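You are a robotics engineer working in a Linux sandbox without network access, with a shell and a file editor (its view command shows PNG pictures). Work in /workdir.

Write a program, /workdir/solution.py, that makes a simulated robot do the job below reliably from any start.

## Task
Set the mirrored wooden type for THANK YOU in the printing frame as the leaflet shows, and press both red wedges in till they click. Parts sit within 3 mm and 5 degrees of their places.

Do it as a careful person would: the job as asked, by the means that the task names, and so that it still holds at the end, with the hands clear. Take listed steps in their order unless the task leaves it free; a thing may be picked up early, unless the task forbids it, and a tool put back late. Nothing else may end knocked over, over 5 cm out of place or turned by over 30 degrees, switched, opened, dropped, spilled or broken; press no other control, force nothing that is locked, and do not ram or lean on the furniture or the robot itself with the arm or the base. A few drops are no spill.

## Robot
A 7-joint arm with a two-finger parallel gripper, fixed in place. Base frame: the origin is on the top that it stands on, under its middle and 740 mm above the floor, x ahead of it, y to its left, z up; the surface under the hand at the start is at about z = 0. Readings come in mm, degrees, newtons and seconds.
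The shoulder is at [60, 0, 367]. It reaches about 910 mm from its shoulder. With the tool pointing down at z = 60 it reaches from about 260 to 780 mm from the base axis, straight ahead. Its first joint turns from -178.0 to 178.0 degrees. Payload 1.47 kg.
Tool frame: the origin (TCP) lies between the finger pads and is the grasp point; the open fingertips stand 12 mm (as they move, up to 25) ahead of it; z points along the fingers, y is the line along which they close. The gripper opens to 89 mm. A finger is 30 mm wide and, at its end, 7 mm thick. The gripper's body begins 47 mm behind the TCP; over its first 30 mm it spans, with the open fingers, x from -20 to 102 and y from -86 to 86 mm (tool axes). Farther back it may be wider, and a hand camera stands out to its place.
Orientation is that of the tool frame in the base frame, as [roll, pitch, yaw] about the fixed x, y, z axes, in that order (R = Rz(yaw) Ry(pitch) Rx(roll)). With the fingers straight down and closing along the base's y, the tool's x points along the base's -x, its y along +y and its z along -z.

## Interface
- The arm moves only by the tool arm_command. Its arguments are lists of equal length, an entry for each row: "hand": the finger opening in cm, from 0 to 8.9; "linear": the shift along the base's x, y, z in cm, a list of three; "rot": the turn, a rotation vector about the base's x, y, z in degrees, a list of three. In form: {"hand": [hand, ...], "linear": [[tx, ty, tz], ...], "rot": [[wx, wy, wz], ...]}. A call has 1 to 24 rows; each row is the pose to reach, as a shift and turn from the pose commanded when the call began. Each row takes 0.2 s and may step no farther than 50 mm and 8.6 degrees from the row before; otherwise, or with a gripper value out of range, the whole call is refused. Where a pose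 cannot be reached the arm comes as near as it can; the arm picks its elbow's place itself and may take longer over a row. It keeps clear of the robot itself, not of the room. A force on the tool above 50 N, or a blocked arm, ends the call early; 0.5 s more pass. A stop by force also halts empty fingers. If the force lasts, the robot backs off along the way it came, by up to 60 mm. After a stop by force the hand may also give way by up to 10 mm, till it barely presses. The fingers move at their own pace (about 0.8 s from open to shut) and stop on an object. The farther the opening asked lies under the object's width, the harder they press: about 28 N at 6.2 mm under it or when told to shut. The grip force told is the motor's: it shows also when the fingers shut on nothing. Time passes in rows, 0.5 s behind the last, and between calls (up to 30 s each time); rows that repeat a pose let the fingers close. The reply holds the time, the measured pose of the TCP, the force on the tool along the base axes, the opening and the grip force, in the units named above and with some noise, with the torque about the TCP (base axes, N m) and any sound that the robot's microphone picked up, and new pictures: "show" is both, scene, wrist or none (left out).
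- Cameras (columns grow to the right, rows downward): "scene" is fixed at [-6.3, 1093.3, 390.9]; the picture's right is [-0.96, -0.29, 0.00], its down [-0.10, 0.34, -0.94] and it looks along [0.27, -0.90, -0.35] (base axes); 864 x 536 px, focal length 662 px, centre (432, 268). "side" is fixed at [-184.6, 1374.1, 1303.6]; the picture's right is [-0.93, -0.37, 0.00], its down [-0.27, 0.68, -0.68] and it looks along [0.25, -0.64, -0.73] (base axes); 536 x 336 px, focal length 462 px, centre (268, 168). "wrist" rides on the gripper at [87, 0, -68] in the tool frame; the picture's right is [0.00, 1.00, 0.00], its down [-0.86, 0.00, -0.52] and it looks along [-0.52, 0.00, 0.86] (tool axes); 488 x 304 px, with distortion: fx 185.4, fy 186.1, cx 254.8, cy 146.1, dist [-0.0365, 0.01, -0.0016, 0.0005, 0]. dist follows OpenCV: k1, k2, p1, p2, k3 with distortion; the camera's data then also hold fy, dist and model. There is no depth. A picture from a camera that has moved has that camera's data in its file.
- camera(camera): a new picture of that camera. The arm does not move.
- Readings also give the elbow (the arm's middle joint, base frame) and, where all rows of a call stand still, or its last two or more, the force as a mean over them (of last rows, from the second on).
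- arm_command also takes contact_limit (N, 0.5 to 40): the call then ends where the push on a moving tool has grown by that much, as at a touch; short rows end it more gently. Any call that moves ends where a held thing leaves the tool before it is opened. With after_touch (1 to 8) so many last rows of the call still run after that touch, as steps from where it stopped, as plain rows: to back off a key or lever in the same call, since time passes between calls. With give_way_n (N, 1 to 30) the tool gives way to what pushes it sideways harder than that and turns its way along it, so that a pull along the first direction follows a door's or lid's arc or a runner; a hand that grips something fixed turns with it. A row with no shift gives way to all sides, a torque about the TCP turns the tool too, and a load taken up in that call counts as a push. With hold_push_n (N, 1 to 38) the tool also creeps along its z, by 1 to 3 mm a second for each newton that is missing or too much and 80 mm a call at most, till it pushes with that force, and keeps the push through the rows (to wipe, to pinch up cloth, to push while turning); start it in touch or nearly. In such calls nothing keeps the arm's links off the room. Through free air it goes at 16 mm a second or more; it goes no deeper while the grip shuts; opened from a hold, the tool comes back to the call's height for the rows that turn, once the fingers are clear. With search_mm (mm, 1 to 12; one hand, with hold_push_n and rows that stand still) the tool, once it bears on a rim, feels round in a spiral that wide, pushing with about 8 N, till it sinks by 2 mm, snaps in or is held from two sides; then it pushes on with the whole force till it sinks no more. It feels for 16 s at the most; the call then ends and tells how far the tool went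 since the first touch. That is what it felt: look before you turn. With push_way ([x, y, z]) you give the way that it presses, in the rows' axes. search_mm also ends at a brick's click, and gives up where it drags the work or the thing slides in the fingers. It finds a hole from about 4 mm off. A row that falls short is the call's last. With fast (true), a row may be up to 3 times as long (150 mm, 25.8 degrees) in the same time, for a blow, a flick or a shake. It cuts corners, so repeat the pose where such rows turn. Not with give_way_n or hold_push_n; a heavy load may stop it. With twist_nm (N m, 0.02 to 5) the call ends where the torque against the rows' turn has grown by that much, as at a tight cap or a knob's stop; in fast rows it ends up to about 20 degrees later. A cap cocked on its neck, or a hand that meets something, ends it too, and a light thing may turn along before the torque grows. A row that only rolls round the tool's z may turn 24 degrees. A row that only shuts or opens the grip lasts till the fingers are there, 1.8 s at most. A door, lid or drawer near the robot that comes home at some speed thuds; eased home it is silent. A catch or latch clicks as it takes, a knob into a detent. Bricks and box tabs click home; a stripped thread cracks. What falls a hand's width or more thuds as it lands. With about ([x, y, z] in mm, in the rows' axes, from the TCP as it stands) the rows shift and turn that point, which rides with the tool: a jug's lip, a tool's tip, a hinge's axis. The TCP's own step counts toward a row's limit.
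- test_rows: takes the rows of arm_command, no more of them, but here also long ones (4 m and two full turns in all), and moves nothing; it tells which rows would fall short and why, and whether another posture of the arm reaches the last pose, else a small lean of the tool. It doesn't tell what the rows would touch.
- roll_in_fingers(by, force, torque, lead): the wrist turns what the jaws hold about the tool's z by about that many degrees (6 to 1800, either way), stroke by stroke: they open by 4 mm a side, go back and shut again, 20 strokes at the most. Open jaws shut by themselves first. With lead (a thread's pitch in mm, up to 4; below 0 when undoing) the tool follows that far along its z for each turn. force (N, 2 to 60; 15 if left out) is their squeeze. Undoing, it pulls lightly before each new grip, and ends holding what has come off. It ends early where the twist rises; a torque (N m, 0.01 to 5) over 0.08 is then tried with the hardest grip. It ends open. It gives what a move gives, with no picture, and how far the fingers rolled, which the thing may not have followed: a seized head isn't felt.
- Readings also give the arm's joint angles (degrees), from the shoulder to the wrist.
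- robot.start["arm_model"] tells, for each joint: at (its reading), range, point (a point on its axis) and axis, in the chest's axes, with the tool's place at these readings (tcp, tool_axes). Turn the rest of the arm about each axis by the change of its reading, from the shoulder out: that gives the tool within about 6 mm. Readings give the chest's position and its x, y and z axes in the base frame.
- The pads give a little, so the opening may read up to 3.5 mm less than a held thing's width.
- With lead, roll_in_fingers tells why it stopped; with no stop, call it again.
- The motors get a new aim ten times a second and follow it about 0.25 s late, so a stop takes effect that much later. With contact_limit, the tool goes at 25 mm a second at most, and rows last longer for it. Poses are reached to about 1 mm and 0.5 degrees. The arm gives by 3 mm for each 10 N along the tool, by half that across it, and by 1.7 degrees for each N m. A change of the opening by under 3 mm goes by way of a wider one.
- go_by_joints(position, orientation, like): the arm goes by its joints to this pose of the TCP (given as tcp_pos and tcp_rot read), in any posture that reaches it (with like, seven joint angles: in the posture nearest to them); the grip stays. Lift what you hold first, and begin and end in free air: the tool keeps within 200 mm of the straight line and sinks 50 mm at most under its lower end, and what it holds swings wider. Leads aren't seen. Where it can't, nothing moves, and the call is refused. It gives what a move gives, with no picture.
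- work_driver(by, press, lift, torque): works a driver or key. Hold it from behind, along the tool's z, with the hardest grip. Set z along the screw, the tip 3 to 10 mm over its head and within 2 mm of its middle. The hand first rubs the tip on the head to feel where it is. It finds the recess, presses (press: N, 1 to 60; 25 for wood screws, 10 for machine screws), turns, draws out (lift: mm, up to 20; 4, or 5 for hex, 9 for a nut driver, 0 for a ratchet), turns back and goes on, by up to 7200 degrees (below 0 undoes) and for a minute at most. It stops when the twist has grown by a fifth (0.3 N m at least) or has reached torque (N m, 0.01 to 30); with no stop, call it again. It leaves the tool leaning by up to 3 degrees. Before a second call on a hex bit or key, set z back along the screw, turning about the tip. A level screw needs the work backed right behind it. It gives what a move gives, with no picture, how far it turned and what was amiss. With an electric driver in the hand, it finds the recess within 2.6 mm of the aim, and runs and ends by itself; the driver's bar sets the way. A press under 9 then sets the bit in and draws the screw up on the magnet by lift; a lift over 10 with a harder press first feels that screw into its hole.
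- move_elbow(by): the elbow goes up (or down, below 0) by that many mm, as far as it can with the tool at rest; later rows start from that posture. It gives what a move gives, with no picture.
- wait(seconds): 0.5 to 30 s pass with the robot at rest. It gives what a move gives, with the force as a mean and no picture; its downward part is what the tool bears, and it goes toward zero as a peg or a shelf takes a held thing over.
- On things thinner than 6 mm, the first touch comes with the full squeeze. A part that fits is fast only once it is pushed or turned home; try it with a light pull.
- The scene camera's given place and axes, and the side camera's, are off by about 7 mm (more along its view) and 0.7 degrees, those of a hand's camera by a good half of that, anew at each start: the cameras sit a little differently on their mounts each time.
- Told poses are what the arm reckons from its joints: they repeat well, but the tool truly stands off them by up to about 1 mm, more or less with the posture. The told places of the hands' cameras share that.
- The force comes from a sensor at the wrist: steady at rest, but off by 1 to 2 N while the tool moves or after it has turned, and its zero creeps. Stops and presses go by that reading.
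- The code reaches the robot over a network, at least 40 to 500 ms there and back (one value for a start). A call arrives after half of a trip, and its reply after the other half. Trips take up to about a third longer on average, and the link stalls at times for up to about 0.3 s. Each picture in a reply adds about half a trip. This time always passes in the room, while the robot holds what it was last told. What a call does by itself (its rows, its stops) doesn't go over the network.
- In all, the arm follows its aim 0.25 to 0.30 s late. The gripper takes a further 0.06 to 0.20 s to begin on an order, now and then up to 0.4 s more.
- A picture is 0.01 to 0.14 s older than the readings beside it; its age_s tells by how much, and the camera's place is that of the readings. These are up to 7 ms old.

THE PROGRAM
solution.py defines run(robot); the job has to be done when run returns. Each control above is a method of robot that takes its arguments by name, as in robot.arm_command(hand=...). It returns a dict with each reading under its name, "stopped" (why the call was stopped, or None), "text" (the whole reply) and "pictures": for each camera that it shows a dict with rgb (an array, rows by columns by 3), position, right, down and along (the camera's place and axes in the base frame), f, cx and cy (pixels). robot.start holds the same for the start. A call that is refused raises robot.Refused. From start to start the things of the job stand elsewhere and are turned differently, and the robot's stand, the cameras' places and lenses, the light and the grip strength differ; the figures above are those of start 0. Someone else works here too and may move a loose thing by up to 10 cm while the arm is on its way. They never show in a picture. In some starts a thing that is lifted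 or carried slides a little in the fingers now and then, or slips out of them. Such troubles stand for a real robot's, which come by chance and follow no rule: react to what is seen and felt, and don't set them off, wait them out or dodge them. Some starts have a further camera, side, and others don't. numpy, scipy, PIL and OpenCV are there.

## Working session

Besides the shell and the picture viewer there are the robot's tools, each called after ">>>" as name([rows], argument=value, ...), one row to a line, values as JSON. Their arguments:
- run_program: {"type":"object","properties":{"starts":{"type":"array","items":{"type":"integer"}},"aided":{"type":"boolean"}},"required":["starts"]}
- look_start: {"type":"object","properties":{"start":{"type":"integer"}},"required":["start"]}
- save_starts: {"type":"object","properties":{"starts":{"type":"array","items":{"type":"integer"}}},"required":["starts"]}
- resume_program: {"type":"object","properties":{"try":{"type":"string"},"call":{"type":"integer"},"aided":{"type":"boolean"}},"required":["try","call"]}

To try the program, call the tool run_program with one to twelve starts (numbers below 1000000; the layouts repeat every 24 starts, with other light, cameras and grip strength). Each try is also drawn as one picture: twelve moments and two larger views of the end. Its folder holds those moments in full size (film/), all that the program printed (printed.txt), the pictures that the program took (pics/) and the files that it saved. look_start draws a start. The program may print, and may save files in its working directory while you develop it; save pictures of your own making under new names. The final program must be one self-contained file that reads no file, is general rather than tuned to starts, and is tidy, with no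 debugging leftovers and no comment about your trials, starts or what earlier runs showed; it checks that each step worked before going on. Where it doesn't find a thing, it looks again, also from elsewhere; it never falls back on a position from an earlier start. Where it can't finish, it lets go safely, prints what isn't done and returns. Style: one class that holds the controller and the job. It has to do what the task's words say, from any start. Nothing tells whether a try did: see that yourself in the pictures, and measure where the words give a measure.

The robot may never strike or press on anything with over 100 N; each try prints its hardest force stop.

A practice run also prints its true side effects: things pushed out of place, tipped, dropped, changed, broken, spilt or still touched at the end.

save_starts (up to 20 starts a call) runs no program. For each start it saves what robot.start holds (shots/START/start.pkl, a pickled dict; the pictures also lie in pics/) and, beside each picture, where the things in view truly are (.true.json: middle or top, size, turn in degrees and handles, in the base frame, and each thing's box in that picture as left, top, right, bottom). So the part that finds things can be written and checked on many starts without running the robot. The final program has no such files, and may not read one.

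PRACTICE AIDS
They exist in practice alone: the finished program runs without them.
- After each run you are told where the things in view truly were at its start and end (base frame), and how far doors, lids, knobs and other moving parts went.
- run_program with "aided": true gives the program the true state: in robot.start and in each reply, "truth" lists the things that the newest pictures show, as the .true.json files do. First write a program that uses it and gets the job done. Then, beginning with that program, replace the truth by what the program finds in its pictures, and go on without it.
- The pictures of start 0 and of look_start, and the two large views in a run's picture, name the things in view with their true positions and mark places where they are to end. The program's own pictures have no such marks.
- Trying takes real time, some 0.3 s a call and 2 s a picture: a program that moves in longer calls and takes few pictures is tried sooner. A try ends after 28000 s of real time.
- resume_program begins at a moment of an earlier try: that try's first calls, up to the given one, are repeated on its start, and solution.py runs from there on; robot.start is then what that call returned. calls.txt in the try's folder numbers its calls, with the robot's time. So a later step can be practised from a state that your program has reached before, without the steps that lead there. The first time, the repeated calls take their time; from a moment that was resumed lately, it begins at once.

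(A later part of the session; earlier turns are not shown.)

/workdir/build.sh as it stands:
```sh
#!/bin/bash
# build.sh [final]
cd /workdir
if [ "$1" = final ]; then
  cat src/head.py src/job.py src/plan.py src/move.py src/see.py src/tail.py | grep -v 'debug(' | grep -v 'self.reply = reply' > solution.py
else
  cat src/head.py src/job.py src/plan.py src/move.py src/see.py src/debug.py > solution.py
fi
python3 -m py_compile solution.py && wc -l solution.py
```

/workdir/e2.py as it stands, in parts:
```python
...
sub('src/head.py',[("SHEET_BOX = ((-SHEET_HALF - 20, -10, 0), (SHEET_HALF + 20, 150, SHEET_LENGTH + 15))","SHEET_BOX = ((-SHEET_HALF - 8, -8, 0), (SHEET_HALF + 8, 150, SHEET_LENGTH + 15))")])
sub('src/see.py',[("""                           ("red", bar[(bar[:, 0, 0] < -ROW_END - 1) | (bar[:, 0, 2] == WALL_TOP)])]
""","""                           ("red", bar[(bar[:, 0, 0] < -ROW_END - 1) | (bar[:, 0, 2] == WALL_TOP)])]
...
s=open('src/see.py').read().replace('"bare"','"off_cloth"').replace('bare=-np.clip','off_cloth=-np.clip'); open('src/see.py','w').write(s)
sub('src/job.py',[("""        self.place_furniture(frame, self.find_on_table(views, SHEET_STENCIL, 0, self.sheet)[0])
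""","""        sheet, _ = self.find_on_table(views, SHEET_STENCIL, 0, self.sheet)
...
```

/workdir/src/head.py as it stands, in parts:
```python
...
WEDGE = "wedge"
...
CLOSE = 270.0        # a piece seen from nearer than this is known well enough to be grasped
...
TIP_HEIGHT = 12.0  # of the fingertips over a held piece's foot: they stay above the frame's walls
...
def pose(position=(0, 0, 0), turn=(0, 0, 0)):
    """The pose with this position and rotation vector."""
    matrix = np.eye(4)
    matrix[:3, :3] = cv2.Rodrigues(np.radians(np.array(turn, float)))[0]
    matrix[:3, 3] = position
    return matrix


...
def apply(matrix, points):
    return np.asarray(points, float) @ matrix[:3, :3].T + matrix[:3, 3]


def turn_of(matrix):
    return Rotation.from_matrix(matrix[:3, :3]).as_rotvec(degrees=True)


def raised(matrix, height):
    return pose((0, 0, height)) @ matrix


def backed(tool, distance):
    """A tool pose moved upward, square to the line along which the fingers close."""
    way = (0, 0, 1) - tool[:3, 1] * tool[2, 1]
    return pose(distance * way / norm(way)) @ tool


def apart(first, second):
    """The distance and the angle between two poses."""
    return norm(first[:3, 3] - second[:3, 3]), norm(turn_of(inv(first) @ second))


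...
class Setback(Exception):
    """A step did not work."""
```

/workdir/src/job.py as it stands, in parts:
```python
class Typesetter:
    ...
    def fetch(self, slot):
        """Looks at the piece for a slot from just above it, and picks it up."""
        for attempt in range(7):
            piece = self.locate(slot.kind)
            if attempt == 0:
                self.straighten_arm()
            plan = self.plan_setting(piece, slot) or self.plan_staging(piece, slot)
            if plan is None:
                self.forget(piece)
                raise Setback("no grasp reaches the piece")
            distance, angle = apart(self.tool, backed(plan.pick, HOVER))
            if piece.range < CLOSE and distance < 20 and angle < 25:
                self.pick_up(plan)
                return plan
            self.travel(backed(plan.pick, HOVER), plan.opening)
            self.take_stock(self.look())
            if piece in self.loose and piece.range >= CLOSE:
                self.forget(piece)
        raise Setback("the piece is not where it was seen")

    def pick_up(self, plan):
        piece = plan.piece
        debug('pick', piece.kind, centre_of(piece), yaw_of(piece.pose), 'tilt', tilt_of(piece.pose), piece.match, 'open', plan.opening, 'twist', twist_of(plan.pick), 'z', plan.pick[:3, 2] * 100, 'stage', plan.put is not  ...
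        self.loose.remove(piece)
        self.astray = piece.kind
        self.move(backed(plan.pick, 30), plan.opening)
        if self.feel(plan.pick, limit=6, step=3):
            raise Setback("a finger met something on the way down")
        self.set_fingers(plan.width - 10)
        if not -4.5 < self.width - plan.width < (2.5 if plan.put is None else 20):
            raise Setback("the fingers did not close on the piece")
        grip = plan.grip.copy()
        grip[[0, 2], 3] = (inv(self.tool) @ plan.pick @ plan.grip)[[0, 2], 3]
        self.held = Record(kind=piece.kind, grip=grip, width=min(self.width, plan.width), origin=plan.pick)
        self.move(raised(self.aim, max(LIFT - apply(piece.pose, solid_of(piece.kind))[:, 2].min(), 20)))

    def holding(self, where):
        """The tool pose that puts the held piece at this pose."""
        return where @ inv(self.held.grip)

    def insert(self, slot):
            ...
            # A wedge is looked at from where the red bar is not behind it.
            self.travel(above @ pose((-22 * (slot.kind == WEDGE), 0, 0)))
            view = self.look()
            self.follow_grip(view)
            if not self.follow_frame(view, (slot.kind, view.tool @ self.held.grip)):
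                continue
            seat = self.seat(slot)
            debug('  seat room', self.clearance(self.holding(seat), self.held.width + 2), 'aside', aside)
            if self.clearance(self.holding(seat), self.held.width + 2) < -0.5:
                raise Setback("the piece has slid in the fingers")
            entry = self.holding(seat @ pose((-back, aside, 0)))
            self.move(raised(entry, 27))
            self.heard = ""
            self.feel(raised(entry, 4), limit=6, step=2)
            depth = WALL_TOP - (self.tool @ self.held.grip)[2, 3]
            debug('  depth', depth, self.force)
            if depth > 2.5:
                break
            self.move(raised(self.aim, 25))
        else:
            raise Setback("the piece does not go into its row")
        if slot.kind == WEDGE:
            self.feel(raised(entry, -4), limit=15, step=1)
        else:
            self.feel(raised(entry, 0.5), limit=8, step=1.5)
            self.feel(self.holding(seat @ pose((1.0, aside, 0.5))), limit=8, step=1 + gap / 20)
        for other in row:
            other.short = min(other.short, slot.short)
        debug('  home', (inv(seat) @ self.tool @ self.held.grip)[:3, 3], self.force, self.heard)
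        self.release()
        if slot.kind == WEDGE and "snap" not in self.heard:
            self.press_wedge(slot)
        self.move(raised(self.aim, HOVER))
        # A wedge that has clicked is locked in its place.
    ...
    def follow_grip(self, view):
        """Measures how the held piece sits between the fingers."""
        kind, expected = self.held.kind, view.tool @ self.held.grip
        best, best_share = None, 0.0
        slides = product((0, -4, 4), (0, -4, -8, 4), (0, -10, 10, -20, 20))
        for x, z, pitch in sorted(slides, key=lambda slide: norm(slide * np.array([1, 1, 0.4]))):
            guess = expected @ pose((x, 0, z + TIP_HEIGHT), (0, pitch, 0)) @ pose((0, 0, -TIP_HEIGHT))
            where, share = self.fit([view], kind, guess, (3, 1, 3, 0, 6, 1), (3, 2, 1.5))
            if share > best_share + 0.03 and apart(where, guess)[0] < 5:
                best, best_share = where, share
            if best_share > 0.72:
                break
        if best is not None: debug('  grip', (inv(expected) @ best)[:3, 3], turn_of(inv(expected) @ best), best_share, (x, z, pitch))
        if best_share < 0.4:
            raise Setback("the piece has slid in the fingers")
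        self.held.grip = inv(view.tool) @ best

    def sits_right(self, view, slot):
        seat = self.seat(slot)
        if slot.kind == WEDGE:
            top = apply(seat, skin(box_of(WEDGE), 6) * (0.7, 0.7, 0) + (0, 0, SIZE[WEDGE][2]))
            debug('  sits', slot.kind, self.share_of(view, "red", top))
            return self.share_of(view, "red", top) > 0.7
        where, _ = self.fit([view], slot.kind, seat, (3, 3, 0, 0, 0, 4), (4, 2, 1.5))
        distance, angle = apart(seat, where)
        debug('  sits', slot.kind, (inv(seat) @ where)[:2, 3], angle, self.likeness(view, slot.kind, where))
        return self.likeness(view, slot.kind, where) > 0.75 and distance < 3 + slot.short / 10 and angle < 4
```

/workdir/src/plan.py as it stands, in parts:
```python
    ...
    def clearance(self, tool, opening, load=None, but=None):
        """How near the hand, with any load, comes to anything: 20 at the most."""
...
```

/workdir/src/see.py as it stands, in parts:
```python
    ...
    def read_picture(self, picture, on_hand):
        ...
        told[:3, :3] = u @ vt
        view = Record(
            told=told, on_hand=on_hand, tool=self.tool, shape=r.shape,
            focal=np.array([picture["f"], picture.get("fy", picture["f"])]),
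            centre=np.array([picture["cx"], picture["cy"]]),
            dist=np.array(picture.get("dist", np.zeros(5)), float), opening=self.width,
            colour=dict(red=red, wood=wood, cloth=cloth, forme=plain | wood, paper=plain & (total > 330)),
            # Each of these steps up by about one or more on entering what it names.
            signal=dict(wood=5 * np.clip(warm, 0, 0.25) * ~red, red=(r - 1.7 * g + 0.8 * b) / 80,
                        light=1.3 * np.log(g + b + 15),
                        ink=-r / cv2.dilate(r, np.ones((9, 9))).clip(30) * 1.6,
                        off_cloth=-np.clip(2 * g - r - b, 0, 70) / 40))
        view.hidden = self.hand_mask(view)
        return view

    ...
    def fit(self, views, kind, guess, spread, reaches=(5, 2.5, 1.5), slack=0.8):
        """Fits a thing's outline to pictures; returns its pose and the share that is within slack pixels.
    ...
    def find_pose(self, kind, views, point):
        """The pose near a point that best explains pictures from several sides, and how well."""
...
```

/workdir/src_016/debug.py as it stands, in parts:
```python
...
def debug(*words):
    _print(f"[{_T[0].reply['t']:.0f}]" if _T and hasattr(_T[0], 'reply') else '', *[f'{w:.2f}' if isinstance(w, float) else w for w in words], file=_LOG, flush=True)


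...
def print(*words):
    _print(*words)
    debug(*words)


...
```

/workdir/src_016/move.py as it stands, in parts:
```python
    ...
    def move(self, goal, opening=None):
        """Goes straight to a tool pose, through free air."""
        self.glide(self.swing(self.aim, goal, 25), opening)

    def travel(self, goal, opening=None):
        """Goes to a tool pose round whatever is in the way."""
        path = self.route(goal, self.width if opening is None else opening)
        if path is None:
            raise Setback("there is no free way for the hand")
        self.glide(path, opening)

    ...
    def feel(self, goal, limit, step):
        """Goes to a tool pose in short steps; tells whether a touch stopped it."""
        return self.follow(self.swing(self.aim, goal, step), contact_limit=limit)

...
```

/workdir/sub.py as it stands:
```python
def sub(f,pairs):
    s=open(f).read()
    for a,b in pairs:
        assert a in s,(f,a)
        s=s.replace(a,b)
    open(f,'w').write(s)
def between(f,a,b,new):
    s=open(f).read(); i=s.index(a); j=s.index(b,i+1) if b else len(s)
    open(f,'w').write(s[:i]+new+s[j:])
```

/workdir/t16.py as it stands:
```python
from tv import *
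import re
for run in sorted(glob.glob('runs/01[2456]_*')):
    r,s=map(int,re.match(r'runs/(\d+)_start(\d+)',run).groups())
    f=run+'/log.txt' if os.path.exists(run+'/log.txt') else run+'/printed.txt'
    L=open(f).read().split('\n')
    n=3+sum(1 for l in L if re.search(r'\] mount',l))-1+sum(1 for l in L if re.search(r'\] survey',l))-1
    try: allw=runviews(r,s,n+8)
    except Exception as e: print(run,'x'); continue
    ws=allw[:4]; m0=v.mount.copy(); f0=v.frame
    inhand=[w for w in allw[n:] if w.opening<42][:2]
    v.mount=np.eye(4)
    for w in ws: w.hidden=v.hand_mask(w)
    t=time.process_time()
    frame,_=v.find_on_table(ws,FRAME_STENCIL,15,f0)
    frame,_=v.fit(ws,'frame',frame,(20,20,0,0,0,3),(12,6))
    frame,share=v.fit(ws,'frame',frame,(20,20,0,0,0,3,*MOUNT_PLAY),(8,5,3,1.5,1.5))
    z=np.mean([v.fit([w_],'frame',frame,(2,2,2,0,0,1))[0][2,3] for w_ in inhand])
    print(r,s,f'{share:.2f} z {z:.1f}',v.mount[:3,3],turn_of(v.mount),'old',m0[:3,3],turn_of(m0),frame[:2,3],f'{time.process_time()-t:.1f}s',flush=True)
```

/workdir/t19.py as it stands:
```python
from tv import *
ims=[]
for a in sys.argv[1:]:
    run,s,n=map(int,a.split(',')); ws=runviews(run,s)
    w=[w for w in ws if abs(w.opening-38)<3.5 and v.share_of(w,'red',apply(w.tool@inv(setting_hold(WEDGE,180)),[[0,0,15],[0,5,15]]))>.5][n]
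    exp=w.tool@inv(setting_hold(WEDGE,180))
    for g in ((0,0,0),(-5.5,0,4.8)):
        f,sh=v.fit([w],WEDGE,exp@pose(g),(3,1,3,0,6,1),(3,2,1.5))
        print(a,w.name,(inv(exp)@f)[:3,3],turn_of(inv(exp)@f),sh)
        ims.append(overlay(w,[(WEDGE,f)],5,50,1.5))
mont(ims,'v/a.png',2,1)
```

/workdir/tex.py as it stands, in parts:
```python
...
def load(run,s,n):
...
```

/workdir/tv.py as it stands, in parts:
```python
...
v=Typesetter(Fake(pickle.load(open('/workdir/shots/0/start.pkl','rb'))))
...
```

View /workdir/v/a.png

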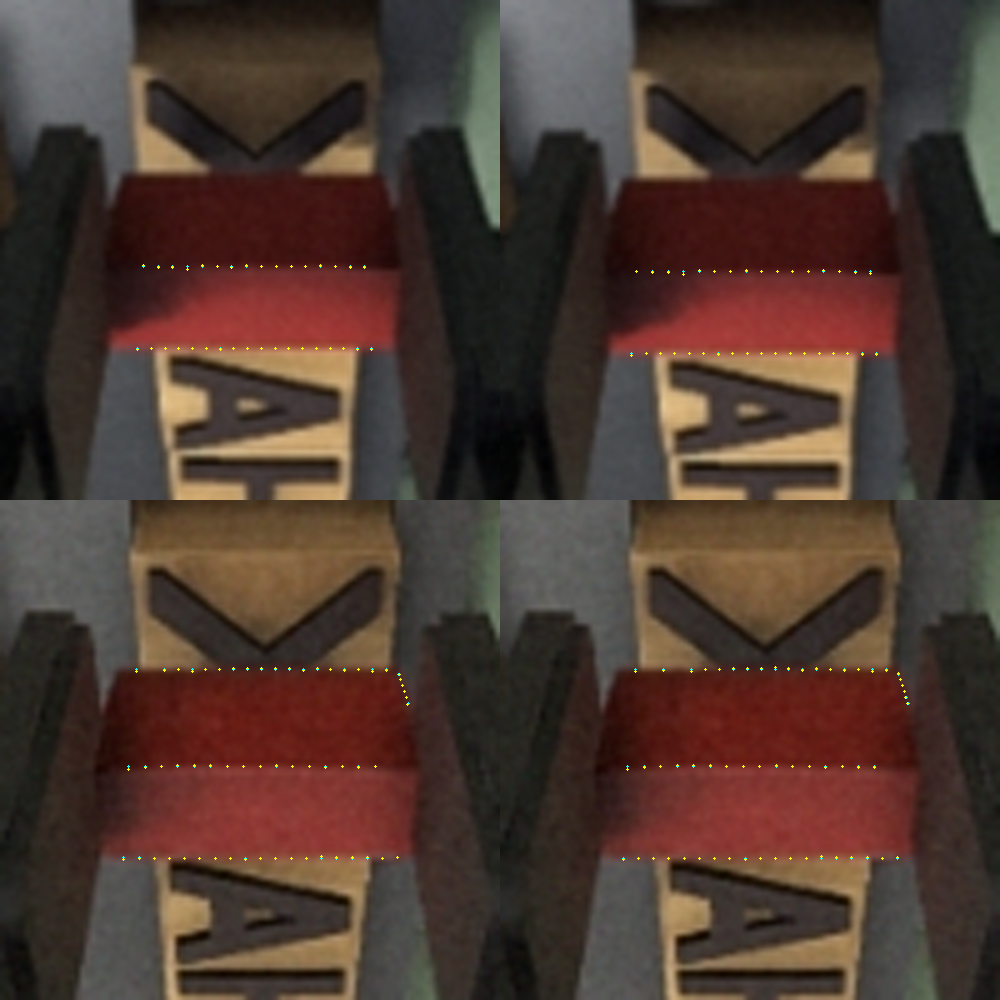

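```bash
cd /workdir && python3 - <<'EOF'
from sub import *
between('src/job.py','        best, best_share = None, 0.0\n','    def sits_right','''        best, best_score = None, 0.0
        slides = product((0, -4, 4), (0, -4, -8, 4), (0, -10, 10, -20, 20))
        for x, z, pitch in sorted(slides, key=lambda slide: norm(slide * np.array([1, 1, 0.4]))):
            guess = expected @ pose((x, 0, z + TIP_HEIGHT), (0, pitch, 0)) @ pose((0, 0, -TIP_HEIGHT))
            where, share = self.fit([view], kind, guess, (3, 1, 3, 0, 6, 1), (3, 2, 1.5))
            # Of poses that fit alike, the one that has slid least is the likeliest.
            score = share - 0.02 * apart(where, expected)[0]
            if score > best_score and apart(where, guess)[0] < 5:
                best, best_score = where, score
            if best_score > 0.68:
                break
        if best is not None: debug('  grip', (inv(expected) @ best)[:3, 3], turn_of(inv(expected) @ best), best_score, (x, z, pitch))
        if best_score < 0.35:
            raise Setback("the piece has slid in the fingers")
        self.held.grip = inv(view.tool) @ best

''')
sub('src/job.py',[('''            if self.clearance(self.holding(seat), self.held.width + 2) < -0.5:
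''','''            # A piece that sits high in the fingers is let go just above the floor of its row.
            rest = next((up for up in (0.5, 2, 3.5)
                         if self.clearance(raised(self.holding(seat), up), self.held.width + 2) > 0), None)
            if rest is None:
'''),
('''            self.feel(raised(entry, 0.5), limit=8, step=1.5)
            self.feel(self.holding(seat @ pose((1.0, aside, 0.5))), limit=8''','''            self.feel(raised(entry, rest), limit=8, step=1.5)
            self.feel(self.holding(seat @ pose((1.0, aside, rest))), limit=8'''),
('if piece.range < CLOSE and distance < 20 and angle < 25:','if piece.range < CLOSE and (distance < 20 and angle < 25 or attempt > 2):'),
('self.move(backed(plan.pick, 30), plan.opening)','self.travel(backed(plan.pick, 30), plan.opening)')])
sub('src/see.py',[('red=(r - 1.7 * g + 0.8 * b) / 80','red=(r - 1.7 * g + 0.8 * b) / 55')])
EOF
python3 t19.py 17,39,1 17,39,2 17,39,3 17,39,6 17,29,0 16,37,0 16,37,1; python3 t16.py | awk '{print $1,$2,$3,$4,$5}' | tr '\n' ';'
```

```text
17,39,1 342_wrist.png [-0.51 -0.27  0.85] [-0.   -0.01  0.03] 0.90625
17,39,1 342_wrist.png [-0.91 -0.36  1.19] [-0.    0.02  0.02] 0.90625
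17,39,2 373_wrist.png [-0.19 -0.19  0.72] [-0.   -0.48  0.15] 0.873015873015873
17,39,2 373_wrist.png [-0.63 -0.49  1.11] [-0.   -0.48  0.23] 0.8852459016393442
17,39,3 425_wrist.png [-0.59 -0.43  0.35] [-0.    0.47  0.24] 0.9076923076923077
17,39,3 425_wrist.png [-0.85 -0.48  0.59] [0.   0.48 0.24] 0.9076923076923077
17,39,6 532_wrist.png [ 0.91 -1.42  0.42] [ 0.   -0.11  0.15] 0.8955223880597015
17,39,6 532_wrist.png [ 0.84 -1.36  0.52] [ 0.   -0.18  0.18] 0.8695652173913043
17,29,0 268_wrist.png [-0.52 -0.28  0.97] [ 0.   -0.34  0.18] 0.9375
17,29,0 268_wrist.png [-0.81 -0.37  1.24] [ 0.   -0.36  0.17] 0.9365079365079365
16,37,0 242_wrist.png [ 0.36  1.64 -0.49] [-0.   -1.74  0.01] 0.8382352941176471
16,37,0 242_wrist.png [ 0.38  1.47 -0.53] [-0.   -1.67  0.05] 0.9047619047619048
16,37,1 306_wrist.png [ 0.12  1.08 -0.45] [-0.   -1.76  0.1 ] 0.9104477611940298
16,37,1 306_wrist.png [ 0.1   1.09 -0.44] [-0.   -1.75  0.1 ] 0.9242424242424242
12 1 0.99 z 0.1;12 14 0.96 z 0.0;12 18 0.97 z -0.1;12 2 0.99 z 0.7;12 20 0.99 z -0.4;12 7 0.99 z -0.7;14 1 0.99 z -0.1;14 14 0.99 z -0.0;14 15 0.99 z 0.7;14 16 0.96 z -0.5;14 20 0.97 z -0.3;14 4 0.99 z 0.8;15 10 0.97 z 0.1;15 15 1.00 z 1.2;15 16 0.96 z -0.5;15 20 0.99 z -0.7;15 21 0.99 z 0.0;15 22 0.97 z 0.0;15 3 0.99 z 0.6;15 9 0.99 z 0.1;16 10 0.97 z -0.0;16 24 0.99 z 0.5;16 29 0.96 z 0.9;16 30 0.98 z 0.5;16 31 0.99 z 0.4;16 32 1.00 z 0.8;16 35 0.93 z 0.7;16 36 0.89 z 0.6;16 37 1.00 z 0.9;16 41 0.99 z 0.1;16 43 0.97 z -0.4;16 47 0.94 z -0.3;
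```

```bash
cd /workdir && cat tex.py; cat > t20.py <<'EOF'
from tex import *
import re
for f in sorted(glob.glob('runs/01[2-7]_*/exam*.pkl')):
    r,s,n=map(int,re.match(r'runs/(\d+)_start(\d+)/exam(\d+)',f).groups())
    d=pickle.load(open(f,'rb'))
    if d['kind']!=WEDGE or (s==39 and n>2): continue
    x=load(r,s,n)
    kind,ws,point=x[0],x[1],x[2]
    res=[]
    for k in (1,80/55):
        for w in ws: w.signal['red']=w.signal['red']*k
        p,q=v.find_pose(kind,ws,point); res.append(f'{apply(p,(0,0,10.5))} up {p[2,:3]} q {q:.2f}')
    print(r,s,n,*res,sep=' | ',flush=True)
EOF
python3 t20.py
```

```text
from tv import *
def load(run,s,n):
    d=f'/workdir/runs/{run:03d}_start{s}'
    e=pickle.load(open(f'{d}/exam{n}.pkl','rb'))
    v.mount,v.frame,v.sheet,v.wall=e['mount'],e['frame'],e['sheet'],e['wall']
    v.slots=v.make_slots()
    for sl,f in zip(v.slots,e['filled']): sl.filled=f
    v.loose=[Record(kind=k,pose=p,match=1,range=100,examined=False) for k,p in e['loose']]
    st=pickle.load(open(d+'/state.pkl','rb')); fs=sorted(glob.glob(d+'/pics/*_wrist.png'))[1:]
    ws=[]
    for w in e['views']:
        i=[k for k,(t,o,told) in enumerate(st['tools']) if np.allclose(told,w['told'],atol=1e-9)][0]
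        p=json.load(open(fs[i][:-4]+'.json')); p['rgb']=cv2.imread(fs[i])[...,::-1].copy(); told=w['told']
        p=dict(p,position=told[:3,3],right=told[:3,0],down=told[:3,1],along=told[:3,2])
        v.tool,v.width=w['tool'],w['opening']
        x=v.read_picture(p,True); x.rgb=p['rgb']; ws.append(x)
    return e['kind'],ws,e['point']
def draw(w,kind,where,half=32,k=6,lines=True):
    c=v.project(w,apply(where,[[0,0,11]]))[0]; x0,y0=int(c[0])-half,int(c[1])-half
    pad=cv2.copyMakeBorder(w.rgb[...,::-1],400,400,400,400,cv2.BORDER_CONSTANT)
    im=cv2.resize(pad[y0+400:y0+400+2*half,x0+400:x0+400+2*half],None,fx=k,fy=k,interpolation=cv2.INTER_CUBIC)
    if not lines: return im
    if kind==WEDGE:
        C=solid_of(kind); E=[(2*i,2*i+1) for i in range(6)]+[(2*i+j,(2*i+2)%12+j) for i in range(6) for j in (0,1)]
    else:
        C=corners(box_of(kind)); E=[(i,j) for i in range(8) for j in range(i) if (C[i]!=C[j]).sum()==1]
    P=(v.project(w,apply(where,C))-(x0,y0)+.5)*k
    for i,j in E: cv2.line(im,tuple(np.int32(P[i])),tuple(np.int32(P[j])),(0,255,255) if C[i,2]>20 and C[j,2]>20 else (255,255,0),1)
    return im
if __name__=='__main__':
    ims=[]
    for a in sys.argv[1:]:
        kind,ws,pt=load(*map(int,a.split(',')))
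        t=time.time(); where,q=v.find_pose(kind,ws,pt); print(a,kind,apply(where,(0,0,SIZE[kind][2]/2)),'up',where[2,:3],round(yaw_of(where)),round(q,2),round(time.time()-t,1))
        h=24 if kind==WEDGE else 48
        ims+=[draw(w,kind,where,h,288//(2*h)) for w in ws]+[np.zeros((288,288,3),np.uint8)]*(4-len(ws))
    mont(ims,'v/a.png',4,1)
12 | 14 | 2 | [339.13 715.78   9.88] up [-0.02  0.    1.  ] q 1.19 | [339.13 715.78   9.88] up [-0.02  0.    1.  ] q 1.19
12 | 14 | 3 | [161.3  532.25  18.78] up [ 0.01  1.   -0.  ] q 1.20 | [161.3  532.25  18.77] up [ 0.01  1.   -0.  ] q 1.20
12 | 14 | 4 | [ 76.94 538.36   9.66] up [-0. -0.  1.] q 1.17 | [ 76.94 538.36   9.66] up [-0. -0.  1.] q 1.17
12 | 14 | 5 | [146.82 508.14   7.56] up [-1.   -0.   -0.05] q 1.23 | [146.82 508.14   7.56] up [-1.   -0.   -0.05] q 1.23
12 | 14 | 6 | [ 84.48 456.26   7.57] up [ 1.    0.   -0.05] q 1.22 | [ 84.48 456.26   7.57] up [ 1.    0.   -0.05] q 1.22
12 | 14 | 7 | [118.78 537.25   7.63] up [-1.   -0.   -0.05] q 1.20 | [118.78 537.25   7.63] up [-1.   -0.   -0.05] q 1.20
12 | 14 | 8 | [116.27 552.38   7.5 ] up [ 1.    0.   -0.05] q 1.18 | [116.27 552.38   7.5 ] up [ 1.    0.   -0.05] q 1.18
12 | 20 | 1 | [679.36 235.66   9.9 ] up [0.01 0.   1.  ] q 0.89 | [679.37 235.57   9.97] up [0.02 0.01 1.  ] q 0.94
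12 | 20 | 2 | [575.71  93.11   7.8 ] up [ 1.   -0.   -0.07] q 1.10 | [575.71  93.11   7.8 ] up [ 1.   -0.   -0.07] q 1.10
12 | 20 | 3 | [586.93  11.89   7.84] up [-1.   -0.   -0.06] q 1.10 | [586.93  11.89   7.84] up [-1.   -0.   -0.06] q 1.10
12 | 20 | 4 | [593.87  96.4    7.77] up [-1.   -0.   -0.06] q 1.09 | [593.87  96.4    7.77] up [-1.   -0.   -0.06] q 1.09
12 | 20 | 5 | [492.41  93.63   7.78] up [-1.   -0.   -0.06] q 1.05 | [492.41  93.63   7.78] up [-1.   -0.   -0.06] q 1.05
12 | 20 | 6 | [405.59  93.67   7.6 ] up [ 1.    0.   -0.06] q 1.13 | [405.59  93.67   7.6 ] up [ 1.    0.   -0.06] q 1.13
15 | 15 | 1 | [386.25  46.43   9.53] up [-0.  0.  1.] q 1.16 | [386.25  46.43   9.53] up [-0.  0.  1.] q 1.16
15 | 16 | 1 | [287.23 346.05   9.85] up [0. 0. 1.] q 1.17 | [287.23 346.05   9.85] up [0. 0. 1.] q 1.17
15 | 20 | 1 | [682.55 237.2    9.93] up [ 0.02 -0.    1.  ] q 0.88 | [682.56 237.17   9.96] up [ 0.02 -0.    1.  ] q 0.89
15 | 22 | 1 | [694.61 199.93  10.02] up [-0.01  0.    1.  ] q 1.03 | [694.63 199.89  10.03] up [-0.  0.  1.] q 1.09
16 | 30 | 1 | [406.16 461.86  10.21] up [-0.02 -0.01  1.  ] q 1.02 | [406.16 461.86  10.21] up [-0.02 -0.01  1.  ] q 1.02
16 | 37 | 1 | [533.38 249.42   9.9 ] up [-0.01 -0.01  1.  ] q 0.96 | [533.38 249.41   9.9 ] up [-0.01 -0.01  1.  ] q 0.96
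16 | 37 | 2 | [570.19 175.37   9.83] up [0.   0.01 1.  ] q 0.92 | [570.15 175.35   9.82] up [-0.    0.01  1.  ] q 0.92
17 | 39 | 1 | [516.72 192.14  10.81] up [-0.  0.  1.] q 1.10 | [516.72 192.14  10.81] up [-0.  0.  1.] q 1.10
17 | 39 | 2 | [513.83 190.37  10.86] up [ 0.01 -0.    1.  ] q 1.08 | [513.83 190.37  10.86] up [ 0. -0.  1.] q 1.09
```

```bash
cd /workdir && ./build.sh
```

```text
1563 solution.py
```

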